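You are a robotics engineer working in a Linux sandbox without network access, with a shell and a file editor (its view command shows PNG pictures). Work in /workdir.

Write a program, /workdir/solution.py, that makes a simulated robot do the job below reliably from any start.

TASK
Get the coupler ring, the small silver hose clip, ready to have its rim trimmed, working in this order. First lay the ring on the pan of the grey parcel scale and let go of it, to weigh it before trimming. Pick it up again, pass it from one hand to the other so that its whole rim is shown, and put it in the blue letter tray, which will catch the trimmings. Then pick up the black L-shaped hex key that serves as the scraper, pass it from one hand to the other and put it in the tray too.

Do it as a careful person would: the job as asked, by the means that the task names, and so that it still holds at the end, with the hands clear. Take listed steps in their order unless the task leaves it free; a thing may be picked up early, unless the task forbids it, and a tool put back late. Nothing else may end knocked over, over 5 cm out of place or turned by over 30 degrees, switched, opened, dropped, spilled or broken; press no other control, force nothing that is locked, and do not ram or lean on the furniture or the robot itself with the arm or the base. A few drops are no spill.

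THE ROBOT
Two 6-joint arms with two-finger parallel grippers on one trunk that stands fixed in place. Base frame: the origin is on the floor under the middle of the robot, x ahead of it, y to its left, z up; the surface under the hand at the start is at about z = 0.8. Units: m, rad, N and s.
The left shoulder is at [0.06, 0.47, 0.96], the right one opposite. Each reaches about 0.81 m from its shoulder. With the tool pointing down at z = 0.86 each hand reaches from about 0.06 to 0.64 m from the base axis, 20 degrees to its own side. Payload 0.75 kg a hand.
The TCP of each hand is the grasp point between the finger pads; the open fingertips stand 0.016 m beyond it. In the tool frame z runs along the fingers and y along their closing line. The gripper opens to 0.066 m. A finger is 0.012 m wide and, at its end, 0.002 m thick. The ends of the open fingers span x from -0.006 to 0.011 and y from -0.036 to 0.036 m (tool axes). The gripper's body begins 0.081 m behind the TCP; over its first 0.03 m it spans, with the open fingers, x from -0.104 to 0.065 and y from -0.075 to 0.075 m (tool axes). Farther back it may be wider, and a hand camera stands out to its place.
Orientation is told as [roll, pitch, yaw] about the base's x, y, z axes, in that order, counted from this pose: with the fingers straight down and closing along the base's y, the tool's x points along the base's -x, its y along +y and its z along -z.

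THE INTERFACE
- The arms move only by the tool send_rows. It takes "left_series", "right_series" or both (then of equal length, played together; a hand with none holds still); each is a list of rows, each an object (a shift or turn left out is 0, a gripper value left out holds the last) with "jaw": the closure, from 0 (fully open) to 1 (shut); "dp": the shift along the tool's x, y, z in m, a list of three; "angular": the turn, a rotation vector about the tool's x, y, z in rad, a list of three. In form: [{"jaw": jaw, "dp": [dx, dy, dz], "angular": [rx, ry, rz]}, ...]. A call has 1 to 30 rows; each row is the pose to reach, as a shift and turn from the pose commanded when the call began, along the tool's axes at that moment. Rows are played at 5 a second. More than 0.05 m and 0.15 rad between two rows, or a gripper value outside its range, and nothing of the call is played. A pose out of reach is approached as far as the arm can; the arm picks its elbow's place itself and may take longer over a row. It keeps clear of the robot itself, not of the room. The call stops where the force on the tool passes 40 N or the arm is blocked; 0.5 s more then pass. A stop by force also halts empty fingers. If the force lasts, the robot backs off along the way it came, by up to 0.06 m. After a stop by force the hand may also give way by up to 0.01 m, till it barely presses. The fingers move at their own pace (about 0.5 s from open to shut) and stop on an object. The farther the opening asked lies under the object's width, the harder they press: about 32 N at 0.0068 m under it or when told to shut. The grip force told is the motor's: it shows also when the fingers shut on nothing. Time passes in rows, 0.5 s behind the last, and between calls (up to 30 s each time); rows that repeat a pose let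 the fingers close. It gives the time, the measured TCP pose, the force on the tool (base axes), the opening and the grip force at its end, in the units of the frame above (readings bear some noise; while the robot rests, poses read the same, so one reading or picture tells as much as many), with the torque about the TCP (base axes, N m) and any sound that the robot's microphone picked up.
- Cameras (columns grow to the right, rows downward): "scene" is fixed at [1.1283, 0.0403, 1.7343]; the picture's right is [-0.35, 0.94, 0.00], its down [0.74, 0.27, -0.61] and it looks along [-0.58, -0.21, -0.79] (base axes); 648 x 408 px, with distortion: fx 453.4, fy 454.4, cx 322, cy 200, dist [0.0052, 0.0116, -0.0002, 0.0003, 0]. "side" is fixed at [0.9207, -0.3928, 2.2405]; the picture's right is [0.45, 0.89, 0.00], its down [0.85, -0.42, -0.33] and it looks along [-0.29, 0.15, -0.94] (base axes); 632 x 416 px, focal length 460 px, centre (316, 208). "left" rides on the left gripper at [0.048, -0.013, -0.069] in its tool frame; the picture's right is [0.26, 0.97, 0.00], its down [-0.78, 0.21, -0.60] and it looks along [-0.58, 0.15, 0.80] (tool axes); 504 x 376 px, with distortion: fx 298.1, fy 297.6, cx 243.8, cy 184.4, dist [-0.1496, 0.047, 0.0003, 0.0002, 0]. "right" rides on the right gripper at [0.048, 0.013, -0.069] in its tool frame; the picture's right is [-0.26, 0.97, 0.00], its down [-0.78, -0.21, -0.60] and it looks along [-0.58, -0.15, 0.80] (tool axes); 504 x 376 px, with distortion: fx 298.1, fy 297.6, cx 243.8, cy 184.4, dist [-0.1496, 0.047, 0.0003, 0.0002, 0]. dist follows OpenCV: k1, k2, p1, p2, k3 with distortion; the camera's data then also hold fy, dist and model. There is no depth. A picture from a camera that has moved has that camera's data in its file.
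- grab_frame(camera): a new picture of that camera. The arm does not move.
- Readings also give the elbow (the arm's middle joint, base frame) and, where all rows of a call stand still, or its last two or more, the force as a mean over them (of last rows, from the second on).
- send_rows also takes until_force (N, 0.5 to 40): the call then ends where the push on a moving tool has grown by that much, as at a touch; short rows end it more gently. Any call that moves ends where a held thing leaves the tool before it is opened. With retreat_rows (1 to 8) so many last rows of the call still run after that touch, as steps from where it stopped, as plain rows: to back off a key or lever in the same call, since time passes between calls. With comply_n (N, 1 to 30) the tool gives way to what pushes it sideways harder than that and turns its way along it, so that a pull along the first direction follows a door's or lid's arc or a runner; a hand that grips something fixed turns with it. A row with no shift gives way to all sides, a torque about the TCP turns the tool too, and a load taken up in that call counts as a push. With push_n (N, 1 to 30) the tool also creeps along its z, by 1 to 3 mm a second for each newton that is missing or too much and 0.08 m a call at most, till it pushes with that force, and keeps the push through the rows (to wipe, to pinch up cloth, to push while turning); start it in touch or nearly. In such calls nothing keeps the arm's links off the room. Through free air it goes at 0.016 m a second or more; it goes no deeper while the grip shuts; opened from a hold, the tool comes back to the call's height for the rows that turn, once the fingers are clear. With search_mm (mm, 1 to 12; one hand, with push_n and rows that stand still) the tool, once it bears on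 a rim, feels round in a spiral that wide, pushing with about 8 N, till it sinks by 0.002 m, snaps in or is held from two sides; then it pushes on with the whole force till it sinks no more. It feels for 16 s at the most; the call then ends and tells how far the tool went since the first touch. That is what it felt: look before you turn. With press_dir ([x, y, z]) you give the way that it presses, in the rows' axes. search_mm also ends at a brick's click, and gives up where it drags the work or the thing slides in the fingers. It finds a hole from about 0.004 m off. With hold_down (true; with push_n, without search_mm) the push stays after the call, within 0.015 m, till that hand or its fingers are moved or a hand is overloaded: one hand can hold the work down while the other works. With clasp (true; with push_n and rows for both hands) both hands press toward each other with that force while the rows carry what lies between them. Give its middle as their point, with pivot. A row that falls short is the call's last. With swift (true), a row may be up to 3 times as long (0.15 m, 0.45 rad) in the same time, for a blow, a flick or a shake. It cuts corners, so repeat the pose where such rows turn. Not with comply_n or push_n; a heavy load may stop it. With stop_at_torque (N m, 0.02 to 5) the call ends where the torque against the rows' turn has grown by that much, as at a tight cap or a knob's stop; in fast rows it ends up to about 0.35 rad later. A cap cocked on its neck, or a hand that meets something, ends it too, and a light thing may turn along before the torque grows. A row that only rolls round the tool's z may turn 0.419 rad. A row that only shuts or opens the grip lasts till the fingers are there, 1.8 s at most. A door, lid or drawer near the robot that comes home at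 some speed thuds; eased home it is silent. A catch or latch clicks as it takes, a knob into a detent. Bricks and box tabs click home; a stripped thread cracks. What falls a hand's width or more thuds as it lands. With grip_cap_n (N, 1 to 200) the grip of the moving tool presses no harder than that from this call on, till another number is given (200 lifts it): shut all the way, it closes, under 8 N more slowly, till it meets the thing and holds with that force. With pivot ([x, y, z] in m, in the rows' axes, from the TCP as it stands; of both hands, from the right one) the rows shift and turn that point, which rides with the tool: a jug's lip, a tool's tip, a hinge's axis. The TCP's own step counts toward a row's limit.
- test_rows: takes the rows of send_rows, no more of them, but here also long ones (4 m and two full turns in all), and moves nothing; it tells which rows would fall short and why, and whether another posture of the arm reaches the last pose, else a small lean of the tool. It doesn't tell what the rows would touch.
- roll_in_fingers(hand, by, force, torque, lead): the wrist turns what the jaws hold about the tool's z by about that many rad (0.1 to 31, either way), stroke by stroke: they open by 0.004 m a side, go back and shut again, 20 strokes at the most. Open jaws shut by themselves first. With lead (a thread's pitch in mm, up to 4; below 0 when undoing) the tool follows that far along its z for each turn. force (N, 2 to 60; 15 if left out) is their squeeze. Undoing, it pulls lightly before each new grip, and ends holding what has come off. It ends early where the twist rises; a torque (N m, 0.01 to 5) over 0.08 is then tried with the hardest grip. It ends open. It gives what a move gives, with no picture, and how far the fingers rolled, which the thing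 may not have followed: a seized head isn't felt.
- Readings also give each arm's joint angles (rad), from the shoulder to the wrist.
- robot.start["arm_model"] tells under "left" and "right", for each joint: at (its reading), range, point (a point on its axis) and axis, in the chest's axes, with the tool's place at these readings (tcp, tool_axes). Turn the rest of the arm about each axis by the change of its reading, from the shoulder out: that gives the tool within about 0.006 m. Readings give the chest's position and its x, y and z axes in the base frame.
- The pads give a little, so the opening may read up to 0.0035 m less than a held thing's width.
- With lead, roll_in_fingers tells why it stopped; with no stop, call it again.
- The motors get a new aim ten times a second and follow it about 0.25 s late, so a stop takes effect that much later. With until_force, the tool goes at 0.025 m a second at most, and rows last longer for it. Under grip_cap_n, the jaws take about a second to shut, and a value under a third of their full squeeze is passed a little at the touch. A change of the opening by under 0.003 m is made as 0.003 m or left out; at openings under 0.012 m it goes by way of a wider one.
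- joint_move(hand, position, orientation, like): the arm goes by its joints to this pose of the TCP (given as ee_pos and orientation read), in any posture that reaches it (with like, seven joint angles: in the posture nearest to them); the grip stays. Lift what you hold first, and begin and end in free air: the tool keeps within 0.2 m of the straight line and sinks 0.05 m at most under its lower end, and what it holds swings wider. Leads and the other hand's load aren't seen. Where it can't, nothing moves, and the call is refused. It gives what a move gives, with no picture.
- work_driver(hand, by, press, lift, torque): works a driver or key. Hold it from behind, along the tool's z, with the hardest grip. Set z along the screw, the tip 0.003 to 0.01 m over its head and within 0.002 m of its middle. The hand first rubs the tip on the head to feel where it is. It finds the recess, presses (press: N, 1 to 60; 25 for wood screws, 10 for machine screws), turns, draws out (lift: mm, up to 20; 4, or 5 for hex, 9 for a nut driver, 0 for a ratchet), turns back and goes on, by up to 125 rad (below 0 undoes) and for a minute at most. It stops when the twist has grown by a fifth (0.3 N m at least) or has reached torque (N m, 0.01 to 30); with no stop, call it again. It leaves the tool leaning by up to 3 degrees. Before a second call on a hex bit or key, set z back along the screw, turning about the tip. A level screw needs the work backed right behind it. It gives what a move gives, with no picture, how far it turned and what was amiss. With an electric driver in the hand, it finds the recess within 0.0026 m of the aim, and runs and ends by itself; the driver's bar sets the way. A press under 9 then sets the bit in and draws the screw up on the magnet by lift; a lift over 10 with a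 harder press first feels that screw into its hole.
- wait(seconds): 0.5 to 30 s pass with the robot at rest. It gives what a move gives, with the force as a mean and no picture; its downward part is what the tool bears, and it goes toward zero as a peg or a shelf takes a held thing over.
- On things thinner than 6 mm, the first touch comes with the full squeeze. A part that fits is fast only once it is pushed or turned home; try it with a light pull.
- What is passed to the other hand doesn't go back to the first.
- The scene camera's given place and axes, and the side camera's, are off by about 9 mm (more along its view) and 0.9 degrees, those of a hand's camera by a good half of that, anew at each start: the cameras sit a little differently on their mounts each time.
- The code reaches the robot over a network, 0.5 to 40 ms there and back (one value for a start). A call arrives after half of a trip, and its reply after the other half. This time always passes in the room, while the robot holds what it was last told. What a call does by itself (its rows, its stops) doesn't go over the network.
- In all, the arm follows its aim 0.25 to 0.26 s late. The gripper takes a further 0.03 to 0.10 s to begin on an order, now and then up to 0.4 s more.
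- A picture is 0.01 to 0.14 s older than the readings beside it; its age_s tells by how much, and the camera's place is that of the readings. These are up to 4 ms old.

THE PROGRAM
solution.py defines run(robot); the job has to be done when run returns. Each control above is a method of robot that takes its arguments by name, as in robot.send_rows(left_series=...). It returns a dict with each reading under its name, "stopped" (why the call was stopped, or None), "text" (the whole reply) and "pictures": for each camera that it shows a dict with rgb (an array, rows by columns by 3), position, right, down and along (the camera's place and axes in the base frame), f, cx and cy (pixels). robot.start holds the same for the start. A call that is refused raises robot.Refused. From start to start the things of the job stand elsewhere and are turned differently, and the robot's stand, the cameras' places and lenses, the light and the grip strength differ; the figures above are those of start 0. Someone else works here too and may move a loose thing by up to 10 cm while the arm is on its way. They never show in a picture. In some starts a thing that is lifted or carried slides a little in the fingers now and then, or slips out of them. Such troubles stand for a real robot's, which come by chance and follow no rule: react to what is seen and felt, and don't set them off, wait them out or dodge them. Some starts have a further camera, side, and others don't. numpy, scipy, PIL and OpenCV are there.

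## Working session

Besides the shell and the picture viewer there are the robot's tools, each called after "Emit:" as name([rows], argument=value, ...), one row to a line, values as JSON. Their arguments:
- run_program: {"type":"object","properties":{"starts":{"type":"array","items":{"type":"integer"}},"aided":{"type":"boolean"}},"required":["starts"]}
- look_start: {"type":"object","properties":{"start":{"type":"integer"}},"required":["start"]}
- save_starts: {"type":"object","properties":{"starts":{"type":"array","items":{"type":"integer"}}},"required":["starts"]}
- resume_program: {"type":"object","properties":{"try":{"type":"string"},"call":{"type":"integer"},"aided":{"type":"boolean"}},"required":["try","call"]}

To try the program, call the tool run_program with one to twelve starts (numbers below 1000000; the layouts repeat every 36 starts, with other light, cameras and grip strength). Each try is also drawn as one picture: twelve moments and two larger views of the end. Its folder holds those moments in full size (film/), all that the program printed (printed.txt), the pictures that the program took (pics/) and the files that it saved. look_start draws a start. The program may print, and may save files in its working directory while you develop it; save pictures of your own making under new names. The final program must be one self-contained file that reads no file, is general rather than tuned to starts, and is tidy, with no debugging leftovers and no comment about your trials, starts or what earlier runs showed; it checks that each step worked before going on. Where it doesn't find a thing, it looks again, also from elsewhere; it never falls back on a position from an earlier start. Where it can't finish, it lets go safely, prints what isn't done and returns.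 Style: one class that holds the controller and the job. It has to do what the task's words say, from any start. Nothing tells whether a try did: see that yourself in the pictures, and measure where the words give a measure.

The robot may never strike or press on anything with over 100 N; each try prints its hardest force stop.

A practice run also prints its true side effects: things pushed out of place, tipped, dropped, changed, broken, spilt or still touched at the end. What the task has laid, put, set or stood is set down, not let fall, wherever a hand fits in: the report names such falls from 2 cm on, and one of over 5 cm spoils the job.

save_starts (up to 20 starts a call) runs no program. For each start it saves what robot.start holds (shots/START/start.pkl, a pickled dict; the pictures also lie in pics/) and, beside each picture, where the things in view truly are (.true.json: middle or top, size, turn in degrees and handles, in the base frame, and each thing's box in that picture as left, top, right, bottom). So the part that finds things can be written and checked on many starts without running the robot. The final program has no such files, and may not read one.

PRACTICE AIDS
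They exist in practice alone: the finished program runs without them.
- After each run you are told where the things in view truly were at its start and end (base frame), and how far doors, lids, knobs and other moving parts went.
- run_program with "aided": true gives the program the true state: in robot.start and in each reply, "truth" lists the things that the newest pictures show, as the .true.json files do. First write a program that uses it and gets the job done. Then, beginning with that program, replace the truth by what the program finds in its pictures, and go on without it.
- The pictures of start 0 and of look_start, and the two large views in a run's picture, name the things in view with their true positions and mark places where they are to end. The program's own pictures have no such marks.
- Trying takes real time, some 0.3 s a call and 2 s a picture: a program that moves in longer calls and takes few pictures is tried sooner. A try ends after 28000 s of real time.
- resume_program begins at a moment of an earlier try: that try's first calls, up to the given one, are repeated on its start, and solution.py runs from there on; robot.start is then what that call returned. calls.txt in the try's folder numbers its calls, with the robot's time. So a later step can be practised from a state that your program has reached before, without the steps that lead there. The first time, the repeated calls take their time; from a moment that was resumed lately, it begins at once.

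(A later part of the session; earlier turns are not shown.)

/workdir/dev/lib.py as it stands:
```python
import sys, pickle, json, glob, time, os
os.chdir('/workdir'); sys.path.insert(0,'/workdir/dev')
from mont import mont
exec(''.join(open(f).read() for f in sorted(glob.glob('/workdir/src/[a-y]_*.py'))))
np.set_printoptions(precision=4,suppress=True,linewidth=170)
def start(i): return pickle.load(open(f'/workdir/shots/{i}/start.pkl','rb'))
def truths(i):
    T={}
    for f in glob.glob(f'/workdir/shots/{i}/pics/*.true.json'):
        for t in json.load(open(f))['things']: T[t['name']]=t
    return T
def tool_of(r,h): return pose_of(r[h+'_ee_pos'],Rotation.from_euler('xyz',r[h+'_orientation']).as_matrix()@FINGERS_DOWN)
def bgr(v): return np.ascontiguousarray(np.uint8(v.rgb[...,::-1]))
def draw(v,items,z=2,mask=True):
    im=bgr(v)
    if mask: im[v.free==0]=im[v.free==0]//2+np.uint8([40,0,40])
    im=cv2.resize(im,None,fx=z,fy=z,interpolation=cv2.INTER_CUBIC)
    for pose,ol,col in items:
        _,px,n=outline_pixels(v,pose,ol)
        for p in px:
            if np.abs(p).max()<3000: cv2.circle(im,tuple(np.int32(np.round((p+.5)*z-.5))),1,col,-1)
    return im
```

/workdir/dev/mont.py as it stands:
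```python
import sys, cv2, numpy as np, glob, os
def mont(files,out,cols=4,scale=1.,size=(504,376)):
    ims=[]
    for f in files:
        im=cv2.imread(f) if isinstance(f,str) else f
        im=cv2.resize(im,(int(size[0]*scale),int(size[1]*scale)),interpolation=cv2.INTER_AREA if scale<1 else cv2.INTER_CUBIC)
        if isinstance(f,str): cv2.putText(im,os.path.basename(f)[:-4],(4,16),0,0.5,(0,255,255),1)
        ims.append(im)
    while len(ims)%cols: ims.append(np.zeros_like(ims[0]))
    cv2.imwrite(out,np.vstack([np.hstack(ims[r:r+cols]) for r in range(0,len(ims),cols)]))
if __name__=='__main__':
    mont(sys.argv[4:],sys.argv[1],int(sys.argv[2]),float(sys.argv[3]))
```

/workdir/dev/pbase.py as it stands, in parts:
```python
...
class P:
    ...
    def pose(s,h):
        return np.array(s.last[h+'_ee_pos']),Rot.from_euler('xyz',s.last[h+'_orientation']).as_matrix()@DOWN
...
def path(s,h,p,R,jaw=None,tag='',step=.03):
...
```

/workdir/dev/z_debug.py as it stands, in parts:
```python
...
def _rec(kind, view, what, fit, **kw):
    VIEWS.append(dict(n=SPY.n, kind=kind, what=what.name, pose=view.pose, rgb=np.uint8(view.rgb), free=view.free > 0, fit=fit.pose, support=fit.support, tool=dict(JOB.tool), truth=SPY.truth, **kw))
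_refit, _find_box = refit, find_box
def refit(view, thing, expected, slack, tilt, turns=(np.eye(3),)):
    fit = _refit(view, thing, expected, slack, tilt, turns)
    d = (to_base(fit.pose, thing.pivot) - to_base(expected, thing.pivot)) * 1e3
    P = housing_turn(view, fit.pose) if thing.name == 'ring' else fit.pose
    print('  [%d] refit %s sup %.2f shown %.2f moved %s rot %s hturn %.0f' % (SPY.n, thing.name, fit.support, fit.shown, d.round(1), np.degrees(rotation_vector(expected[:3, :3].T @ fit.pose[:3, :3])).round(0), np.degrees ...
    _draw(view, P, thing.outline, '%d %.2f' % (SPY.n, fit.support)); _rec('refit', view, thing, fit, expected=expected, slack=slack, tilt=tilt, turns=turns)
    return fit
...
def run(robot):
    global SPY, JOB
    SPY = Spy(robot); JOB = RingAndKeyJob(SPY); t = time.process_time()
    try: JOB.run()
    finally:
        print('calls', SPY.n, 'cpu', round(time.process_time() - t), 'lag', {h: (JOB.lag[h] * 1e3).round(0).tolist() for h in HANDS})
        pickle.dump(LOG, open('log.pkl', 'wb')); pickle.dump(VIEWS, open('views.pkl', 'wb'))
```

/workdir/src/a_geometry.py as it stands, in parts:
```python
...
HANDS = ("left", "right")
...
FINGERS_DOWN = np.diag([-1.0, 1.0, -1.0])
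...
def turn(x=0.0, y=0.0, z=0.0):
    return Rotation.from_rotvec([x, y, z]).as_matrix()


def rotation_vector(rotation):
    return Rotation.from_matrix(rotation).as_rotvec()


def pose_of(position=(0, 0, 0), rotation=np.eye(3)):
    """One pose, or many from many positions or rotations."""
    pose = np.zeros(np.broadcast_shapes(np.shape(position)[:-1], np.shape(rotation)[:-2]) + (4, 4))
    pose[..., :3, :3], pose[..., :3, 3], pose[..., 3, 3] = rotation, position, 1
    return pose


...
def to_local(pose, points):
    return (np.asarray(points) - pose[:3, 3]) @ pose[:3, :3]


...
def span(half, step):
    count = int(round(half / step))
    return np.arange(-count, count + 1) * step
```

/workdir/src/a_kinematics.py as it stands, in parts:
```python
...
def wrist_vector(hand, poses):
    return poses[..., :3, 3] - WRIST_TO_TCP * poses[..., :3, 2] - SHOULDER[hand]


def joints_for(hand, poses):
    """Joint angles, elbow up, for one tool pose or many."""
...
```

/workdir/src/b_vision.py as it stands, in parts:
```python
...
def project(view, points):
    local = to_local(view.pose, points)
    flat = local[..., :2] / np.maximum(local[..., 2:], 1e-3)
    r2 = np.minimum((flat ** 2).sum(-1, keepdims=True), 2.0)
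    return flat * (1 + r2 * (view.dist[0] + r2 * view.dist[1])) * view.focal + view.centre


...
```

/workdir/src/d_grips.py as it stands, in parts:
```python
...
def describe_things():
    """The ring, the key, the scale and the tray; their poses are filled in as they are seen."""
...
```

```bash
cd /workdir && R=runs/006_start8 && python3 dev/mont.py v/a.png 4 0.8 $R/ov_015.jpg $R/ov_017.jpg $R/ov_019.jpg $R/ov_027.jpg $R/ov_073.jpg $R/ov_086.jpg $R/ov_092.jpg $R/ov_094.jpg $R/ov_096.jpg $R/ov_130.jpg $R/ov_134.jpg $R/ov_138.jpg $R/ov_152.jpg $R/ov_154.jpg $R/ov_158.jpg $R/ov_162.jpg
cat > dev/t_lag.py <<'E'
import sys; sys.path.insert(0,'/workdir/dev')
from lib import *
L=pickle.load(open(sys.argv[1]+'/log.pkl','rb')); a,b=int(sys.argv[2]),int(sys.argv[3])
aim={}; prev={}
for n,name,kw,r in L:
    if name=='joint_move':
        h=kw['hand']; aim[h]=pose_of(kw['position'],Rotation.from_euler('xyz',kw['orientation']).as_matrix()@FINGERS_DOWN)
    elif name=='send_rows':
        h=[k[:-7] for k in kw if k.endswith('_series')][0]; row=kw[h+'_series'][-1]
        aim[h]=aim[h]@pose_of(row['dp'],turn(*row['angular']))
        if r['stopped']: aim[h]=tool_of(r,h)
    else: continue
    T=tool_of(r,h); q=joints_for(h,T); qa=joints_for(h,aim[h])
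    if a<=n<=b and h in prev:
        print(n,h[0],len(kw.get(h+'_series',[])),'jaw' if 'jaw' in kw.get(h+'_series',[{}])[0] else '   ','pos',(T[:3,3]*1e3).round(1),'aim-m',((aim[h]-T)[:3,3]*1e3).round(1),'dq',((q-prev[h])*1e3).round(0),'lag',((qa-q)*1e3).round(0),'F',r[h+'_wrist_force'], 'st %.3f'%np.linalg.norm(wrist_vector(h,T)))
    prev[h]=q
E
python3 dev/t_lag.py runs/006_start8 11 58
```

```text
11 l 12     pos [266.  223.4 965.8] aim-m [0.  0.4 8.7] dq [  288.   886. -1516.     7.  -640.    -7.] lag [ 0. 31. -5.  1. -7. -3.] F [9.1, -12.8, 2.0] st 0.384
13 l 18     pos [253.  148.3 913.4] aim-m [ 0.5 -4.6  3.9] dq [ -323.  -271.   120.   344.   -58. -2039.] lag [ -6.   3.   9.   7.  -4. -13.] F [-3.6, 10.0, 0.7] st 0.411
14 l 4     pos [247.8 164.9 907.9] aim-m [ 0.3  0.1 12.2] dq [ -2.  11. -43.   7.  20. -17.] lag [-2. 36. -4.  5.  4. -5.] F [5.9, -13.4, -4.8] st 0.402
16 l 7     pos [268.1 186.5 845.6] aim-m [ 0.8 -0.1 -0.8] dq [  74.  -79. -133.   56. -235.  -20.] lag [  2.   2.  -6.   5. -13.  -7.] F [1.2, -2.8, 5.5] st 0.371
18 l 3     pos [278.8 191.3 825.9] aim-m [ 1.1  0.9 -0.6] dq [ 36. -40. -21.  21. -79.  -1.] lag [ 2.  0. -4.  7. -6. -1.] F [0.2, -2.4, 5.5] st 0.366
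20 l 1     pos [284.4 196.5 822.3] aim-m [1.9 1.  0.1] dq [ 18.  -8.  -6.  11. -11.  15.] lag [ 4.  1. -2.  7. -4.  1.] F [-0.1, -2.7, 6.6] st 0.364
21 l 1     pos [286.7 197.8 817.9] aim-m [ 1.7 -2.4  1.7] dq [  8. -13.   1.   3.  -9.  -5.] lag [ -1.   3.   2.   8.  -6. -15.] F [-2.8, 2.8, 5.1] st 0.365
22 l 1     pos [286.6 197.3 817.2] aim-m [-1.8 -2.6 -2.5] dq [ -3.  -2.  -1.   7.  -2. -25.] lag [ -8.  -4.  -5.   7. -17.  -5.] F [1.0, 3.4, 12.1] st 0.365
23 l 1     pos [287.  197.1 817. ] aim-m [-2.2 -2.5 -6. ] dq [-2. -0. -2.  9. -3. -3.] lag [ -6. -13.  -5.   2. -23.   8.] F [-1.6, 2.5, 20.3] st 0.364
24 l 1 jaw pos [285.3 197.5 817.2] aim-m [0. 0. 0.] dq [-6.  1. -3.  4.  4.  6.] lag [0. 0. 0. 0. 0. 0.] F [-3.1, 2.2, 4.5] st 0.363
25 l 1 jaw pos [287.1 196.3 817.6] aim-m [-1.8  1.2 -0.4] dq [-2. -0.  0. 14. -5.  9.] lag [  2.   0.  -0. -14.   5.  -9.] F [-0.6, 6.1, 0.5] st 0.364
26 l 10     pos [288.6 193.2 930.1] aim-m [-1.1  2.2 -4.3] dq [ -7. 230. 119. -70. 297. 161.] lag [  4.  -8.  -4.  -8.   2. -10.] F [0.0, -0.6, 6.0] st 0.392
29 l 20     pos [ 316.8 -141.1  925.8] aim-m [4.3 1.3 2. ] dq [ -86. -897. 1497. -411.  113. 1940.] lag [  9.   5.  -4.  -7.  -5. -11.] F [-11.7, 27.6, -4.7] st 0.602
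30 l 1     pos [ 316.7 -141.3  926.1] aim-m [4.4 1.5 1.7] dq [-0. -3.  6.  0.  3. -0.] lag [  9.   7. -10.  -7.  -8. -11.] F [-10.5, 27.5, -4.8] st 0.602
31 l 3     pos [ 314.8 -139.8  923.5] aim-m [ 8.6  1.7 28.5] dq [  1.  14. -34.  -8. -13.   0.] lag [ 13.  37.  11.  -1.   3. -23.] F [13.0, -34.5, 2.4] st 0.601
32 l 3     pos [ 323.2 -136.1  924. ] aim-m [8.6 2.3 7.1] dq [ 13.   1.   0.   4.   1. -17.] lag [ 15.   8.   5.  -5.  -2. -19.] F [-3.8, 9.5, -1.6] st 0.601
33 l 3     pos [ 325.8 -137.4  935. ] aim-m [ 8.5  2.1 11.8] dq [ 3.  5. 21. -2.  5.  6.] lag [ 13.  18.  -1.   0.  -7. -13.] F [-9.4, 18.0, -5.2] st 0.601
34 l 5     pos [ 326.5 -137.6  858.9] aim-m [ 5.7  0.4 12.1] dq [  -0.  -10. -232.    3. -231.   -0.] lag [  7.  20.  -4.   2.  -5. -20.] F [9.8, -20.9, 1.3] st 0.589
35 l 3     pos [ 326.  -135.7  857.4] aim-m [ 5.8 -2.5 28.1] dq [ -1.   6. -16.   4.  -5.  -1.] lag [  6.  43.  -3.   1.  -8. -17.] F [15.7, -33.9, -2.6] st 0.587
36 l 1     pos [ 326.2 -137.3  861.7] aim-m [ 7.  -1.8 28.7] dq [-1.  7. -2.  1. -7. -1.] lag [  9.  42.   1.  -3.  -4. -16.] F [14.9, -34.2, -1.4] st 0.587
37 l 3     pos [ 325.5 -135.8  858.2] aim-m [ 6.2 -1.  11.9] dq [ -0.   0. -10.   0.  -3.  -0.] lag [ 10.  15.   3.  -6.  -7. -16.] F [-7.4, 17.8, -3.9] st 0.587
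38 l 1     pos [ 325.9 -138.7  862.4] aim-m [5.8 0.7 2.9] dq [ 0.  1.  9. -5. -4.  2.] lag [  9.   7.  -8.  -4. -16. -18.] F [-0.4, 0.8, 3.3] st 0.587
39 l 1     pos [ 326.7 -139.3  861.8] aim-m [6.2 1.3 5.5] dq [ 0. -1. -2.  2. -8. -1.] lag [  9.   9.  -2.   1.  -5. -21.] F [3.8, -8.1, 2.4] st 0.587
40 l 6     pos [ 326.9 -139.9  930.7] aim-m [5.9 1.4 4.7] dq [ -0.  18. 192.   0. 197.  -0.] lag [ 10.   1.  10.  -3.   2. -16.] F [-11.5, 26.1, -5.5] st 0.599
42 l 6     pos [ 325.1 -138.4  863. ] aim-m [6.7 1.5 1.6] dq [  -2.  -14. -194.    2. -189.   -1.] lag [ 11.  -4.  12.  -5.   4. -15.] F [-4.8, 10.8, 0.6] st 0.587
43 l 1     pos [ 324.8 -138.4  861. ] aim-m [ 8.2  2.8 -0.9] dq [ 0. -3. -0. -2. -1.  0.] lag [ 15.  -8.  14.  -7.   8. -16.] F [-2.5, 6.7, 3.9] st 0.587
44 l 1     pos [ 325.2 -137.2  856.9] aim-m [8.4 1.8 1.4] dq [ 1. -7.  3.  2.  5. -5.] lag [ 14.  -3.   8.  -5.  -1. -11.] F [-12.7, 29.8, -1.2] st 0.587
45 l 1     pos [ 324.  -137.8  853.5] aim-m [7.4 1.3 1.8] dq [-1. -7.  3. -5. -1.  9.] lag [ 12.   2.  -1.  -3. -10. -16.] F [-9.3, 17.5, 0.0] st 0.587
46 l 3     pos [ 326.2 -138.5  851.1] aim-m [10.2 -0.2 26.7] dq [  2.   2. -14.   3. -25.  -2.] lag [ 14.  42.  -5.   1.  -8. -20.] F [14.2, -32.8, -2.9] st 0.586
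47 l 3     pos [ 326.3 -138.5  848.3] aim-m [6.  2.1 0.7] dq [ -0.  -1.  -9.   1. -11.  -2.] lag [ 10.   1.   0.  -2.  -2. -16.] F [-3.8, 8.5, 2.7] st 0.586
48 l 1     pos [ 326.  -137.9  846.1] aim-m [ 5.8  2.5 -0.5] dq [-0. -2. -2.  0. -0. -0.] lag [ 10.   0.  -2.  -2.  -3. -13.] F [-7.6, 19.1, 0.7] st 0.585
49 l 1     pos [ 326.8 -138.5  844.4] aim-m [ 5.5  2.1 -0.4] dq [ 0. -3. -1.  3. -8.  1.] lag [ 10.   1.  -4.  -5.  -6. -14.] F [4.5, -8.6, 4.7] st 0.585
50 l 1     pos [ 326.8 -138.5  840.7] aim-m [ 5.2  1.9 -1.4] dq [ 0. -4. -5.  0. -9. -0.] lag [ 10.  -0.  -5.  -7.  -9. -14.] F [-2.9, 7.1, 4.1] st 0.585
51 l 1     pos [ 326.9 -139.1  840.2] aim-m [ 4.6  3.6 -2.2] dq [-1. -2.  2.  2. -2. -1.] lag [ 11.   1.  -8.  -8.  -2. -13.] F [3.4, -4.7, 4.1] st 0.585
52 l 1     pos [ 327.1 -140.1  840. ] aim-m [ 4.9  3.5 -4.9] dq [ 0. -0. -2. -1. -8. -1.] lag [ 11.  -3. -10.  -7.  -8. -12.] F [5.2, -10.4, 6.9] st 0.585
53 l 3     pos [ 327.4 -140.8  843.4] aim-m [ 7.4 -0.6 16.1] dq [-0.  3.  5. -0.  4. -0.] lag [ 10.  20.   7.  -1.   1. -18.] F [-7.3, 16.9, -3.2] st 0.585
54 l 1 jaw pos [ 327.4 -140.8  843.5] aim-m [ 7.4 -0.6 16. ] dq [ 0.  0.  0. -0.  0.  0.] lag [ 10.  20.   7.  -1.   1. -18.] F [8.1, -16.9, 0.0] st 0.585
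55 l 11     pos [ 327.1 -140.6  908.5] aim-m [ 6.9  0.9 18.4] dq [ -1. -12. 246.   1. 258.  -2.] lag [ 11.  32. -11.  -2. -13. -15.] F [11.6, -25.7, 2.6] st 0.600
56 l 3     pos [ 326.8 -141.8  923. ] aim-m [ 7.2  2.1 27. ] dq [-2. 20.  4.  5.  3. -0.] lag [ 13.  52. -24.  -7. -18. -13.] F [15.1, -33.1, 2.4] st 0.600
57 l 1 jaw pos [ 326.6 -142.1  923.7] aim-m [ 7.4  2.4 26.3] dq [  0.   6. -10.  -2.  -8.  -0.] lag [ 13.  46. -14.  -5. -10. -12.] F [14.2, -33.8, 3.0] st 0.600
58 l 7     pos [283.8 -40.1 997.3] aim-m [ 5.7  3.5 22.6] dq [  3. 154.  18.  -1. 588.   5.] lag [ 15.   7.  64.  -8.  38. -14.] F [4.8, -11.9, -3.0] st 0.601
```

View /workdir/v/a.png

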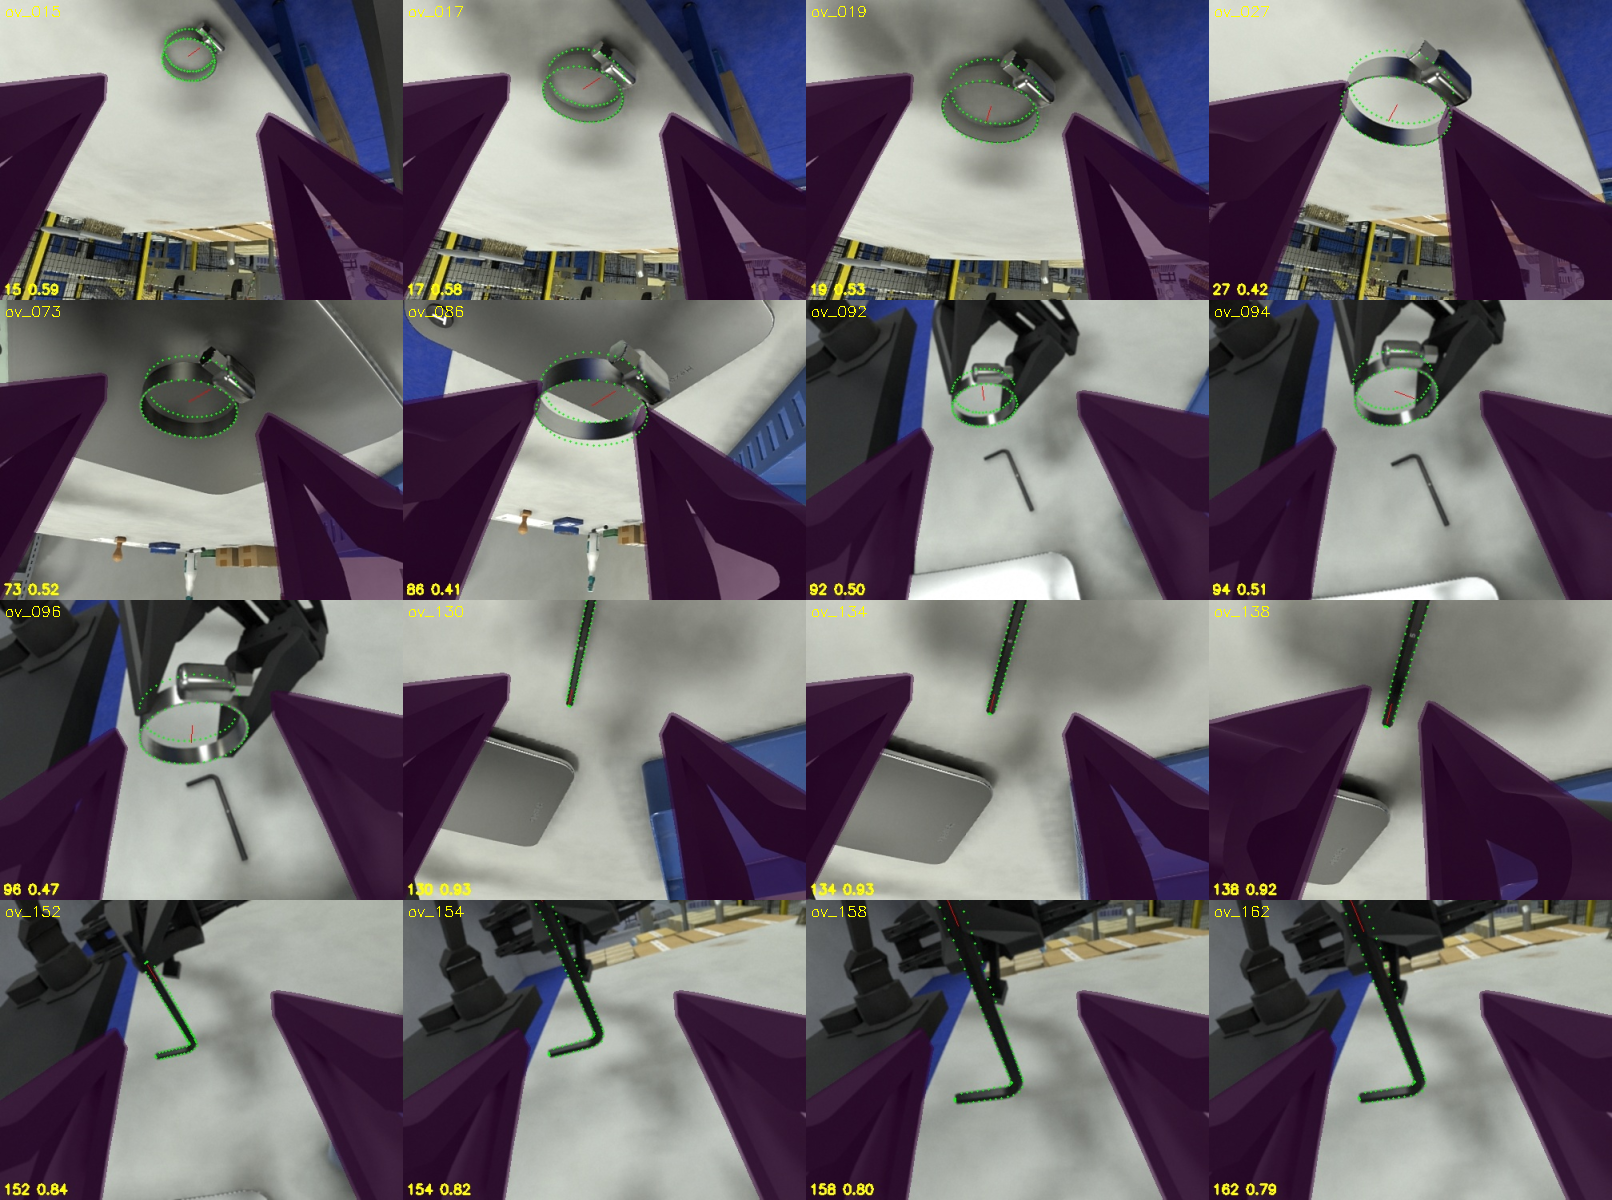

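```bash
cd /workdir && python3 dev/t_lag.py runs/006_start8 87 200 | grep ' r ' | cut -c1-190; python3 - <<'E'
import sys; sys.path.insert(0,'/workdir/dev')
from lib import *
L=pickle.load(open('runs/006_start8/log.pkl','rb'))
for n,name,kw,r in L[10:200:23]:
    if 'left_ee_pos' in r:
        for h in HANDS: print(n,h,r[h+'_joint angles'],joints_for(h,tool_of(r,h)).round(3))
E
```

```text
89 r 20     pos [ 414.8 -117.  1007.7] aim-m [2.4 3.1 7.5] dq [ 286. -807.  360. 1368. -497. 1233.] lag [ 5.  5. 12.  9. -7. -2.] F [-11.2, -6.4, 0.8] st 0.417
90 r 2     pos [ 418.7 -113.2 1005.5] aim-m [1.6 3.2 8.1] dq [  4. -16.   6.  28. -10.  19.] lag [ 5.  7. 13.  5. -5. -1.] F [-11.2, -6.7, 0.4] st 0.418
91 r 5     pos [421.3 -68.7 990.3] aim-m [1.8 4.2 8.6] dq [ 92. -91.  77.  64. -80. -10.] lag [  8.   8.  12.   8. -12.  -6.] F [-10.0, -6.9, 2.3] st 0.434
93 r 5     pos [407.8 -44.6 964.4] aim-m [-1.2  1.7  3.9] dq [  63.  -55.  -21.  106.  -48. -108.] lag [ 6.  8. -1.  3. -7. -7.] F [2.5, 0.3, 5.7] st 0.430
95 r 4     pos [405.  -12.4 953.9] aim-m [1.2 3.3 9.8] dq [ 49. -89. 102.   7.   8.   1.] lag [ 3.  8. 13.  6.  2. -6.] F [-12.4, -8.3, 3.2] st 0.451
97 r 1     pos [404.7 -11.  954.1] aim-m [2.8 1.2 9.7] dq [ -0.  -7.  13. -11.  12.   2.] lag [-2.  8. 13.  3.  5. -9.] F [-10.6, -6.2, 1.9] st 0.454
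98 r 1     pos [405.2 -11.  955. ] aim-m [ 1.8  0.  12.5] dq [-2. -2.  3.  2.  6. -4.] lag [-3. 18.  2. 10.  3. -6.] F [-3.2, -0.3, 2.2] st 0.454
99 r 1 jaw pos [405.  -11.  955.4] aim-m [ 2.   0.  12.1] dq [ 0.  1. -0. -1.  0.  8.] lag [ -3.  17.   3.  11.   3. -13.] F [-7.4, -2.5, 1.8] st 0.454
105 r 20     pos [ 591.7 -111.9  911.1] aim-m [ 3.1  0.6 12. ] dq [ -145.  -367.   909. -1258.   272. -1178.] lag [  1.  19.  -2.  -6. -14.  -6.] F [-24.2, -12.7, 0.3] st 0.584
106 r 5     pos [ 628.8 -145.7  908.7] aim-m [ 3.3 -0.2 13.8] dq [ -20.  -52.  105. -192.    6. -189.] lag [-1. 14. 13. -6.  0. -5.] F [-27.1, -13.8, -0.6] st 0.592
107 r 6     pos [ 628.3 -144.5  846. ] aim-m [2.  2.9 8.2] dq [   2.  -26. -162.   15. -197.  -28.] lag [ 3.  8.  7. -2. -4. -1.] F [3.9, 0.8, 5.5] st 0.579
108 r 1     pos [ 628.7 -146.3  841.7] aim-m [ 4.4  1.9 12.9] dq [ -1. -10.   8.  -8.   6.  -8.] lag [  2.  12.  13. -11.  -3.   6.] F [-25.3, -12.8, -0.1] st 0.580
109 r 1     pos [ 629.7 -147.2  841.2] aim-m [ 5.4  2.9 23.5] dq [  1.  -4.   8. -13.   4.  14.] lag [  1.  33.   2.  -3. -11.   4.] F [-12.7, -6.7, -0.2] st 0.581
110 r 1     pos [ 630.3 -146.8  840.9] aim-m [ 5.4  4.4 29.1] dq [-0.  0. -2.  3. -7. -1.] lag [  1.  42.   2.   3. -12.  -2.] F [13.5, 7.4, -0.6] st 0.580
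111 r 1     pos [ 629.3 -146.2  841.1] aim-m [ 5.1  4.1 32.3] dq [-0.  1. -1.  6.  3. -1.] lag [  2.  49.  -2.   2. -10.   1.] F [4.9, 2.3, -0.3] st 0.580
112 r 1     pos [ 628.1 -146.5  836.2] aim-m [ 7.1  4.1 40.9] dq [  1.  -1. -15.   1. -14.   2.] lag [ 1. 57. 10. -2. -1. -1.] F [24.7, 12.6, 0.0] st 0.579
113 r 3     pos [ 629.  -146.1  834.3] aim-m [3.9 2.6 9.6] dq [  0.  -3.  -2.   0. -10.  -2.] lag [ 1.  9.  8. -0. -9. -7.] F [-8.3, -5.2, 3.9] st 0.579
114 r 1     pos [ 629.6 -146.   828.9] aim-m [ 3.4  2.6 10.1] dq [ -0.  -8.  -4.   1. -13.  -1.] lag [ 1. 11.  7. -1. -6. -7.] F [-8.9, -4.5, 4.1] st 0.579
115 r 1     pos [ 630.6 -145.8  827.2] aim-m [2.6 2.4 7.8] dq [-0. -5.  2. -0. -5. -9.] lag [  2.  10.   0.  -0. -11.  -5.] F [3.8, 2.0, 5.4] st 0.579
116 r 1     pos [ 630.3 -145.9  822.1] aim-m [2.8 2.9 8.3] dq [  0.  -5.  -8.   0. -13.   1.] lag [ 1.  9.  5.  3. -8. -1.] F [4.0, 1.1, 6.0] st 0.578
117 r 1     pos [ 631.3 -145.5  822.1] aim-m [1.2 2.4 4.3] dq [-0. -0. -1.  1. -7. -1.] lag [ 2.  5.  1.  4. -7. -1.] F [-15.8, -9.0, 7.2] st 0.578
118 r 1     pos [ 631.5 -145.4  822. ] aim-m [1.3 1.9 1.3] dq [-0. -2.  3.  1.  2.  1.] lag [  2.   2.  -4.  -0. -15.  -3.] F [-12.6, -7.1, 9.4] st 0.578
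119 r 3     pos [ 632.1 -144.7  823.8] aim-m [ 7.1  4.3 40.2] dq [-0.  3. -3.  4. -6. -3.] lag [ 1. 55. 12. -4.  5.  1.] F [26.9, 15.3, -0.2] st 0.578
120 r 1 jaw pos [ 632.  -145.4  823.8] aim-m [ 7.2  5.  40.2] dq [ 0. -1.  2. -4.  5.  1.] lag [ 1. 55. 10.  0. -0.  0.] F [14.6, 6.9, -6.9] st 0.578
121 r 12     pos [ 633.1 -144.   924.9] aim-m [ 0.9  1.2 39.9] dq [  0.  54. 234. -16. 281.  35.] lag [ 1. 63. -7.  1. -8. -4.] F [32.0, 17.1, 1.9] st 0.595
122 r 1 jaw pos [ 632.9 -144.4  927.2] aim-m [ 1.1  1.6 37.6] dq [-0.  3.  3. -1.  5. -1.] lag [  1.  61. -10.   2. -13.  -4.] F [-4.5, -2.5, -7.9] st 0.596
123 r 7     pos [ 550.3 -190.5  988. ] aim-m [-1.6  0.7 24.7] dq [  32.   49.  175. -108.  617.  268.] lag [ 3. 45. -3. -3. -5.  5.] F [-7.2, -4.0, -4.9] st 0.603
125 r 11     pos [363.7 -13.5 964. ] aim-m [-1.5 -0.2 28.8] dq [ 464.  117. -303.    4. -144.    5.] lag [  4.  61. -15.  -5. -13.  -4.] F [18.6, 27.5, 5.4] st 0.587
127 r 17     pos [ 245.6 -441.7 1034.4] aim-m [-0.4  0.2  2.6] dq [ -827.  1365. -1495.    -8.  -170.   -52.] lag [  1.  23.  -6.   1. -13.   1.] F [9.9, 3.2, 5.3] st 0.329
149 r 20     pos [ 411.1 -123.   994.1] aim-m [2.4 2.4 7.3] dq [ 251. -911.  276. 1614. -389.  930.] lag [ 3.  6. 14.  4. -3.  4.] F [-10.4, -5.9, 1.2] st 0.396
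150 r 3     pos [ 420.4 -117.6  988.4] aim-m [1.2 3.  7.8] dq [  6. -34.  15.  50. -13.  40.] lag [ 6.  8.  9. 10. -3. -4.] F [-10.7, -4.6, 2.6] st 0.399
151 r 6     pos [419.8 -65.2 984.5] aim-m [2.5 2.1 8.2] dq [114. -76. 100.  75. -77.   0.] lag [ 2.  6. 12.  9. -2. -6.] F [-10.0, -7.6, 3.5] st 0.422
153 r 6     pos [406.5 -41.9 942.6] aim-m [1.6 2.3 7.9] dq [  55. -212.  -18.  330.  231. -354.] lag [ 1.  3. 16.  0.  8. -4.] F [-8.4, -5.6, 5.1] st 0.418
155 r 4     pos [400.2 -11.3 951.2] aim-m [2.8 2.5 8.7] dq [ 59. -24.  82.  15. -31.  -1.] lag [ 1.  7. 16.  3. -3. -4.] F [-7.6, -8.8, 4.3] st 0.435
156 r 1     pos [400.2 -11.2 951.2] aim-m [ 0.9  0.9 17.2] dq [ 0.  0.  0. -0. -1.  4.] lag [ 1. 26.  5.  7.  3. -8.] F [-1.6, -1.0, 0.1] st 0.435
157 r 1     pos [401.4 -11.1 952.3] aim-m [ 0.3  0.8 18.2] dq [ 1.  1. -1. 11. -1. -6.] lag [ 1. 29.  6.  0.  3. -2.] F [2.8, 1.5, -1.7] st 0.435
159 r 3     pos [400.  -15.1 942. ] aim-m [ 0.7  1.1 26.2] dq [ -0.   7. -33.   6. -27.   1.] lag [ 2. 48.  1.  4. -6. -6.] F [12.3, 8.2, -9.7] st 0.428
160 r 1     pos [403.9 -13.  956.5] aim-m [ 0.9  1.4 29.4] dq [  1.  21.  13.   4. -10.  -2.] lag [ 2. 46. 10.  4.  2. -8.] F [-0.4, -0.5, -8.1] st 0.431
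161 r 3     pos [401.6 -13.8 954.8] aim-m [-0.6  0.6  5.6] dq [ 0. -2. -7.  1.  9. -9.] lag [ 1.  7.  2.  2.  6. -1.] F [-0.5, 0.5, 4.6] st 0.429
163 r 1 jaw pos [400.1 -13.1 953.9] aim-m [ 0.9 -0.1  6.5] dq [ 3. -1. -3.  2.  0. -9.] lag [-2.  8.  5. -1.  6.  8.] F [1.5, 1.2, 3.7] st 0.429
169 r 20     pos [473.4  -1.8 942.6] aim-m [ 0.8  3.2 10.3] dq [   18.  -255.  1086. -1476.   146.  -310.] lag [  5.  10.  13.  -7.  -5. -10.] F [-22.8, -16.9, -3.1] st 0.588
170 r 9     pos [586.6 -40.9 910.7] aim-m [ 1.   2.9 18.5] dq [   9. -165.  280. -587. -139. -298.] lag [  6.  26.   0. -11.  -9.  -1.] F [3.7, 3.7, 3.4] st 0.603
171 r 3     pos [587.  -40.7 910.7] aim-m [ 1.7  3.7 43. ] dq [  5.  16. -33. -17. -25.  -4.] lag [ 4. 49. 25. -5.  6.  2.] F [25.2, 19.5, -0.5] st 0.602
172 r 1     pos [583.7 -40.4 921.1] aim-m [ 3.3  1.4 32.9] dq [ 1. 17.  2.  9. 19.  3.] lag [-2. 36. 21.  1.  1. -2.] F [-8.3, -5.8, -4.5] st 0.602
173 r 5     pos [599.1 -34.3 863.7] aim-m [ 2.4  2.6 14.7] dq [  -6. -106.   10.   -4. -121.   -4.] lag [ 2. 13. 14. -3. -1.  1.] F [5.4, 5.1, 4.3] st 0.602
174 r 1     pos [596.6 -32.2 856.8] aim-m [ 2.2  5.1 15.2] dq [  5. -10.   0.  -0.  -2.   1.] lag [ 3. 11. 17.  4. -5. -1.] F [-18.6, -15.4, 1.0] st 0.602
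175 r 1     pos [596.8 -30.3 854.8] aim-m [ 2.4  1.7 13. ] dq [ -0.  -0.  -9.  10. -16.  -3.] lag [ 1.  9. 18. -3.  6.  4.] F [3.7, 3.4, 5.4] st 0.602
176 r 1     pos [595.9 -32.3 850.7] aim-m [ 2.8  1.9 14.6] dq [ -0. -12.  15.  -5.  19.  -0.] lag [ 1. 19.  2. -5. -6.  3.] F [-20.2, -17.0, 0.1] st 0.602
177 r 3     pos [595.8 -33.  849.2] aim-m [ 4.4  3.5 35.2] dq [ 1. -5.  6. -6.  6.  8.] lag [ 0. 51. -3. -0. -7. -1.] F [19.2, 14.8, -1.8] st 0.603
178 r 1     pos [595.2 -33.5 845.5] aim-m [ 5.5  3.7 42.4] dq [ -1.   1. -13.   2.  -8.  -2.] lag [ -0.  65. -11.  -1. -13.  -1.] F [24.5, 21.4, -2.6] st 0.602
179 r 1     pos [596.3 -33.  842.8] aim-m [ 4.8  4.4 38.9] dq [ -0.  21. -55.   1. -50.   0.] lag [ 1. 53.  5. -0. -3. -4.] F [26.6, 20.0, -2.8] st 0.600
180 r 3     pos [598.5 -31.4 847.2] aim-m [ 2.   2.4 11.1] dq [ 0. -2. 14. -2. -2.  1.] lag [ 0. 10.  9.  2. -2. -5.] F [3.2, 3.0, 4.7] st 0.601
181 r 1     pos [594.8 -33.1 839.2] aim-m [ 2.2  1.3 10.8] dq [  0.  -4. -11.   5.   8.  -0.] lag [ 0. 16. -2. -3. -6. -5.] F [-14.0, -11.6, 2.3] st 0.600
182 r 1     pos [596.1 -32.  836.7] aim-m [ 2.8  1.9 10. ] dq [ -1.  -4.  -4.   3. -16. -11.] lag [  1.  13.   0.  -5. -10.   1.] F [-19.8, -15.7, 2.7] st 0.600
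183 r 1     pos [596.2 -32.1 834.8] aim-m [2.8 2.  9.4] dq [-0. -5.  5. -0.  2. -0.] lag [  1.  17. -10.  -5. -19.   5.] F [-10.9, -8.8, 4.6] st 0.600
184 r 1     pos [596.4 -31.8 829.6] aim-m [2.6 1.8 9.7] dq [  0. -12.   7.  -0.  -3.   0.] lag [  1.  25. -26.  -5. -29.   5.] F [-10.8, -8.3, 5.1] st 0.601
185 r 3     pos [596.5 -32.2 825.8] aim-m [ 5.5  3.6 35.5] dq [  1.  17. -49.  -4. -41.   8.] lag [ 0. 53. -5. -5. -8.  2.] F [26.5, 22.3, -1.8] st 0.598
186 r 3     pos [598.5 -31.7 830.8] aim-m [ 3.1  3.  14.3] dq [-1. -7. 28. -3. 17. -8.] lag [  1.  18.   1.  -1. -11.  -0.] F [-24.8, -19.5, 1.6] st 0.600
187 r 1     pos [596.  -32.  824.9] aim-m [ 2.9  1.3 14.8] dq [  1.   3. -24.   3. -12.   3.] lag [-0. 17.  9. -3.  5.  5.] F [19.3, 14.3, 4.3] st 0.599
188 r 1     pos [596.8 -31.2 826.1] aim-m [ 4.8  1.1 12.7] dq [-0. -2.  7.  1. -0.  6.] lag [-2.  9. 17. -5. -0.  1.] F [3.2, 3.9, 3.8] st 0.599
189 r 1     pos [598.3 -31.9 825.3] aim-m [ 3.   1.6 10.7] dq [-1. -5.  6. -4. -1. -2.] lag [-1. 12.  6. -1. -4. -6.] F [10.8, 8.1, 5.9] st 0.599
190 r 3     pos [599.1 -31.1 829.3] aim-m [ 5.2  4.1 27.4] dq [-0.  2.  7.  2.  4. -1.] lag [ 1. 34.  8. -6. -7.  1.] F [10.8, 9.9, 0.5] st 0.600
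191 r 1 jaw pos [598.5 -31.6 824.3] aim-m [ 5.8  4.6 32.4] dq [ -0.   2. -21.   0. -18.  -1.] lag [ 1. 32. 29. -6. 11.  1.] F [19.0, 14.5, -1.4] st 0.599
192 r 10     pos [590.9 -37.3 931.2] aim-m [1.  0.7 9.8] dq [  1. 121. 112.  -5. 219.   6.] lag [ 0. 16. -5. -1. -9. -4.] F [2.8, 0.6, 5.2] st 0.603
193 r 1 jaw pos [590.5 -37.7 927.7] aim-m [ 1.4  1.1 13.3] dq [  1. -10.  11.  -3.  10.   1.] lag [ -0.  26. -17.   1. -19.  -4.] F [-18.9, -16.3, -2.8] st 0.603
194 r 8     pos [ 500.6 -120.9  974.8] aim-m [ 0.3  0.1 27.3] dq [ -7. 144. -34. -23. 626.  63.] lag [ 2. 47.  3. -5. -6.  4.] F [-5.1, -3.4, -6.2] st 0.602
196 r 6     pos [ 550.5 -191.1  977.5] aim-m [ 2.1 -0.3  9.6] dq [-153.    8.   -7.   -1.  -16.    4.] lag [-2.  2. 29. -2.  9.  0.] F [4.3, 2.5, 4.1] st 0.602
198 r 7     pos [ 501.9 -119.9  974.4] aim-m [0.5 1.3 9.2] dq [153. -33.  54.   1.  38.  -4.] lag [  2.  21.  -9.  -3. -14.  -4.] F [-17.3, -13.4, -4.2] st 0.604
200 r 18     pos [ 250.3 -440.5 1036.8] aim-m [-1.3 -0.6  3.1] dq [ -512.  1501. -1802.    -4.  -332.   -44.] lag [ -3.  27.  -7.   1. -11.  -3.] F [9.2, 2.3, 5.5] st 0.334
11 left [0.88, -0.061, 0.0, 1.963, -0.007, 1.257, 0.003] [-0.878  1.437 -1.768  0.005  1.255 -0.004]
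11 right [0.15, -0.562, 0.0, 2.185, -0.005, 1.517, -0.058] [ 0.148  1.937 -1.99  -0.005  1.515 -0.059]
34 left [1.157, 1.0, 0.0, 0.674, 0.003, 1.054, -0.005] [-1.157  0.376 -0.478 -0.003  1.053  0.004]
34 right [0.154, -0.565, 0.0, 2.185, -0.009, 1.517, -0.056] [ 0.153  1.939 -1.989 -0.009  1.517 -0.054]
57 left [1.162, 0.993, 0.0, 0.475, -0.007, 1.232, 0.003] [-1.162  0.383 -0.284  0.006  1.228 -0.004]
57 right [0.154, -0.564, 0.0, 2.183, -0.009, 1.518, -0.056] [ 0.154  1.94  -1.989 -0.009  1.518 -0.055]
80 left [1.164, 1.009, 0.0, 0.71, -0.023, 0.986, 0.052] [-1.164  0.367 -0.515  0.023  0.985 -0.054]
80 right [0.159, -0.553, 0.0, 2.185, 0.002, 1.517, -0.042] [ 0.158  1.927 -1.99   0.001  1.516 -0.041]
103 left [0.138, -0.572, 0.0, 2.206, 0.014, 1.491, -0.068] [-0.139  1.949 -2.011 -0.013  1.489  0.066]
103 right [0.649, 0.52, 0.0, 1.639, 1.567, 0.904, 1.096] [ 0.649  0.856 -1.443  1.564  0.903  1.098]
149 left [0.616, 0.562, 0.0, 1.691, 2.068, 1.176, -2.4] [-0.617  0.813 -1.495 -2.069  1.177  2.399]
149 right [0.405, 0.321, 0.0, 1.913, 1.609, 1.127, 0.88] [ 0.406  1.055 -1.717  1.61   1.125  0.881]
172 left [0.126, -0.572, 0.0, 2.197, 0.03, 1.501, -0.082] [-0.127  1.948 -2.002 -0.029  1.5    0.081]
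172 right [0.677, 1.03, 0.0, 0.424, 0.033, 1.211, -0.065] [ 0.678  0.347 -0.233  0.032  1.208 -0.064]
```

```bash
cd /workdir && cat >> dev/lib.py <<'E'
def views(run): return pickle.load(open(f'/workdir/runs/{run}/views.pkl','rb'))
def view_of(d,run=None):
    rgb=np.float32(d['rgb']); hand=rgb.shape[1]==504
    i=int(run.split('start')[1]) if run else 0
    c=d.get('cam') or (lambda p:dict(focal=np.array([p['f'],p.get('fy',p['f'])]),centre=np.array([p['cx'],p['cy']]),dist=p.get('dist',(0,0))))(start(i%36)['pictures']['left' if hand else 'scene'])
    return SimpleNamespace(rgb=rgb,light=(rgb.max(2)+rgb.mean(2))/2,free=np.float32(d['free']),pose=d['pose'],**c)
def crop(im,v,pt,z,r=110):
    c=np.int32(project(v,pt)*z); im=cv2.copyMakeBorder(im,r*z,r*z,r*z,r*z,0); c=np.clip(c,0,[504*z,376*z])
    return im[c[1]:c[1]+2*r*z,c[0]:c[0]+2*r*z]
E
sed -i "s/VIEWS.append(dict(n=SPY.n,/VIEWS.append(dict(cam=dict(focal=view.focal, centre=view.centre, dist=view.dist), n=SPY.n,/" dev/z_debug.py
python3 - <<'E'
import sys; sys.path.insert(0,'/workdir/dev')
from lib import *
ring,key,_,_=describe_things()
ims=[]
for d in views('006_start8'):
    if d['n'] in (27,86,96):
        v=view_of(d,'006_start8')
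        f=refit(v,ring,d['expected'],0.008,0.3,[turn(y=a) for a in span(0.3,0.15)]+[turn(x=a) for a in span(0.3,0.15)])
        print(d['n'],f.support,d['support'],np.degrees(rotation_vector(d['expected'][:3,:3].T@f.pose[:3,:3])).round(0),(f.pose-d['expected'])[:3,3]*1e3)
        ims+= [crop(draw(v,[],3,False),v,d['fit'][:3,3],3),crop(draw(v,[(d['fit'],ring_outline,(0,255,0)),(f.pose,ring_outline,(0,0,255))],3,False),v,d['fit'][:3,3],3)]
mont(ims[::2]+ims[1::2],'v/a.png',3,1,(520,520))
E
```

```text
27 0.4460943415455737 0.4164089591180521 [ 3. -2.  0.] [-0.843  -0.226  -1.7251]
86 0.41333628014914503 0.4068944265635718 [0. 2. 0.] [-0.2965  1.5975 -2.2518]
96 0.5077410927083068 0.47473437154561793 [-0. -6. -0.] [-0.3124 -0.1157 -0.4114]
```

View /workdir/v/a.png

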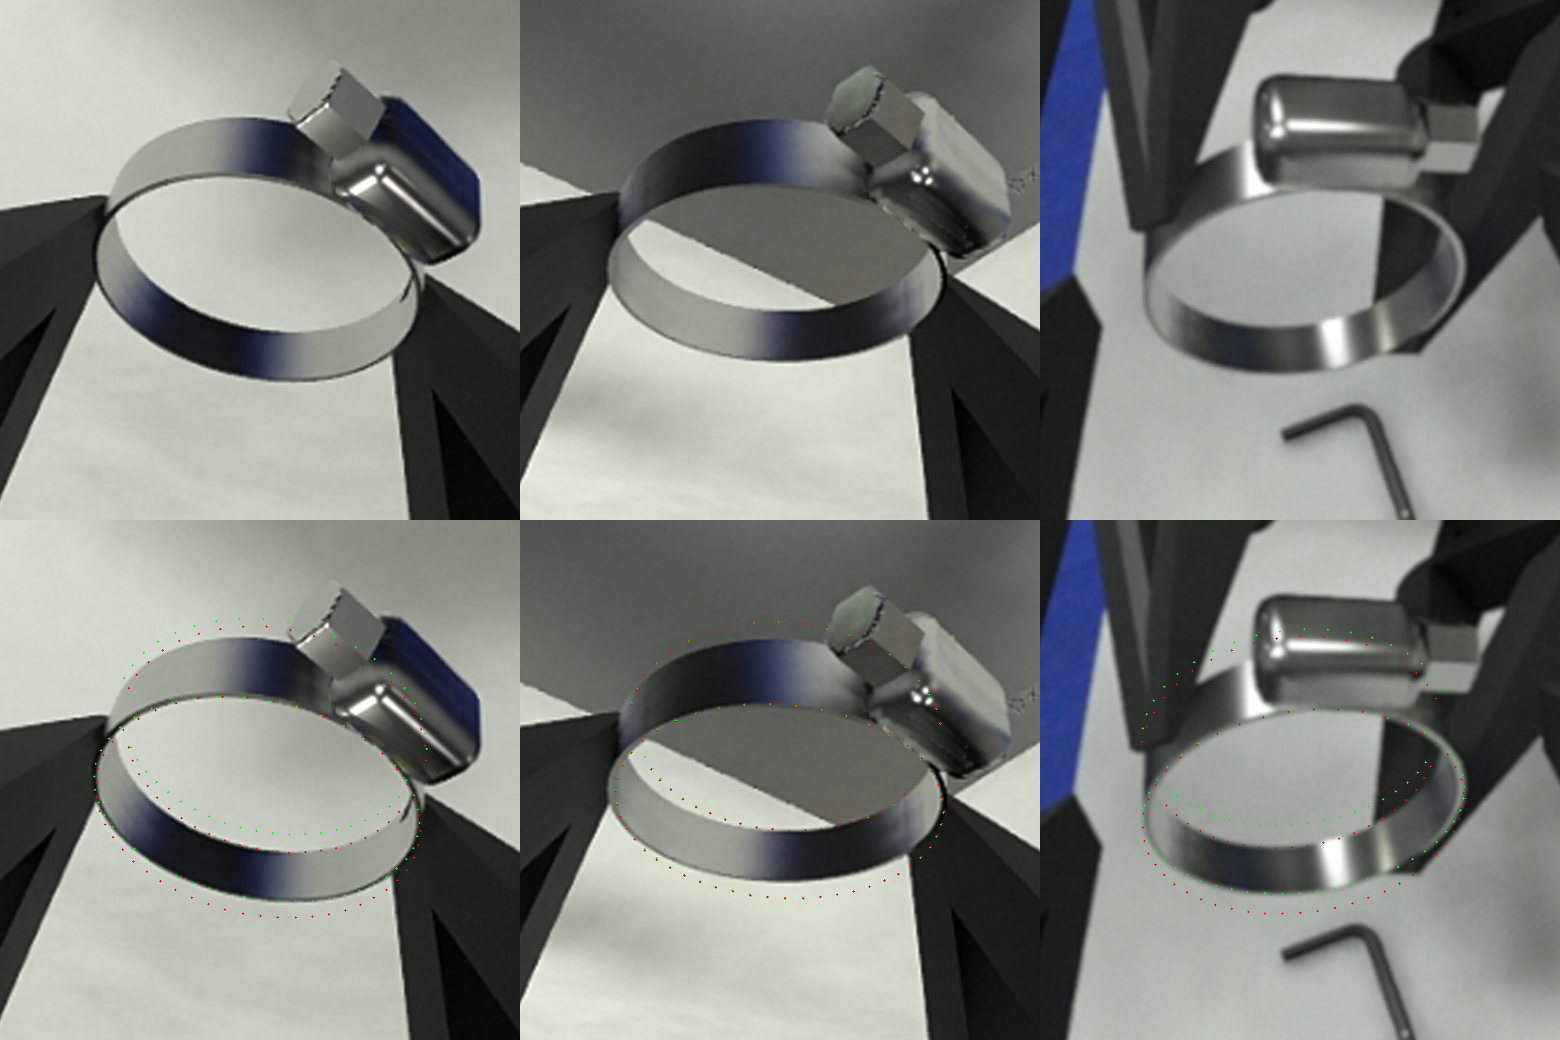

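```bash
cd /workdir && python3 - <<'E'
import sys; sys.path.insert(0,'/workdir/dev')
import lib
from lib import *
print(truths(8)['hose clip'])
ring,key,_,_=describe_things()
D=[d for d in views('006_start8') if d['what']=='ring' and d['kind']=='refit']
for h in (0.008,0.0085,0.009,0.0095,0.01,0.012):
    lib.RING_HEIGHT=h
    print(h,[round(refit(view_of(d,'006_start8'),ring,d['expected'],d['slack'],d['tilt']).support,2) for d in D])
lib.RING_HEIGHT=0.009
for d in D:
    f=refit(view_of(d,'006_start8'),ring,d['expected'],d['slack'],d['tilt']); h='left' if d['n']<90 else 'right'
    print(d['n'],to_local(d['tool'][h],f.pose[:3,3])*1e3,f.pose[2,3],np.degrees(rotation_vector(d['expected'][:3,:3].T@f.pose[:3,:3])).round(0))
E
```

```text
{'name': 'hose clip', 'centre': [0.287, 0.192, 0.806], 'size': [0.042, 0.049, 0.012], 'yaw': -86.0, 'tilt': 0, 'foot_top_z': [0.8, 0.812], 'box': [264, 20, 302, 67]}
0.008 [np.float64(0.64), np.float64(0.56), np.float64(0.52), np.float64(0.76), np.float64(0.73), np.float64(0.68), np.float64(0.73), np.float64(0.69), np.float64(0.66), np.float64(0.7), np.float64(0.69)]
0.0085 [np.float64(0.64), np.float64(0.59), np.float64(0.6), np.float64(0.76), np.float64(0.73), np.float64(0.69), np.float64(0.72), np.float64(0.69), np.float64(0.65), np.float64(0.7), np.float64(0.68)]
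0.009 [np.float64(0.64), np.float64(0.62), np.float64(0.55), np.float64(0.75), np.float64(0.73), np.float64(0.69), np.float64(0.73), np.float64(0.66), np.float64(0.65), np.float64(0.7), np.float64(0.67)]
0.0095 [np.float64(0.64), np.float64(0.57), np.float64(0.52), np.float64(0.76), np.float64(0.72), np.float64(0.65), np.float64(0.7), np.float64(0.65), np.float64(0.63), np.float64(0.65), np.float64(0.59)]
0.01 [np.float64(0.6), np.float64(0.54), np.float64(0.5), np.float64(0.69), np.float64(0.7), np.float64(0.62), np.float64(0.6), np.float64(0.64), np.float64(0.56), np.float64(0.6), np.float64(0.55)]
0.012 [np.float64(0.59), np.float64(0.58), np.float64(0.53), np.float64(0.42), np.float64(0.63), np.float64(0.51), np.float64(0.52), np.float64(0.41), np.float64(0.5), np.float64(0.51), np.float64(0.47)]
15 [ -4.0752   1.3018 114.1549] 0.8022599353279244 [ 1. -3. -1.]
17 [-3.2739 -2.357  46.4257] 0.8026084794237912 [ 1. -3. -0.]
19 [-0.659  -0.1332 23.4628] 0.8037445856179628 [ 1. -3. -0.]
27 [ 5.077  -0.1649 12.9868] 0.9158882103595938 [ 2.  2. -0.]
69 [-8.5484 -3.1705 99.3375] 0.8285499405399139 [1. 2. 1.]
71 [ 9.4182 -1.2027 52.0479] 0.822879095442493 [ 1. -0. -0.]
73 [ 0.4696  1.5074 25.2646] 0.8230201268550518 [ 2.  0. -0.]
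86 [ 5.4634 -0.549  13.7682] 0.9101394850573618 [ 4.  0. -0.]
92 [-10.4061 -15.3429  73.5214] 0.9526395135688955 [ 4. -0. -0.]
94 [ 5.8695 -3.371  42.64  ] 0.954222952763006 [ 3. -1. -0.]
96 [4.8032 0.0968 9.9796] 0.9547052230550958 [ 0. -0.  0.]
```

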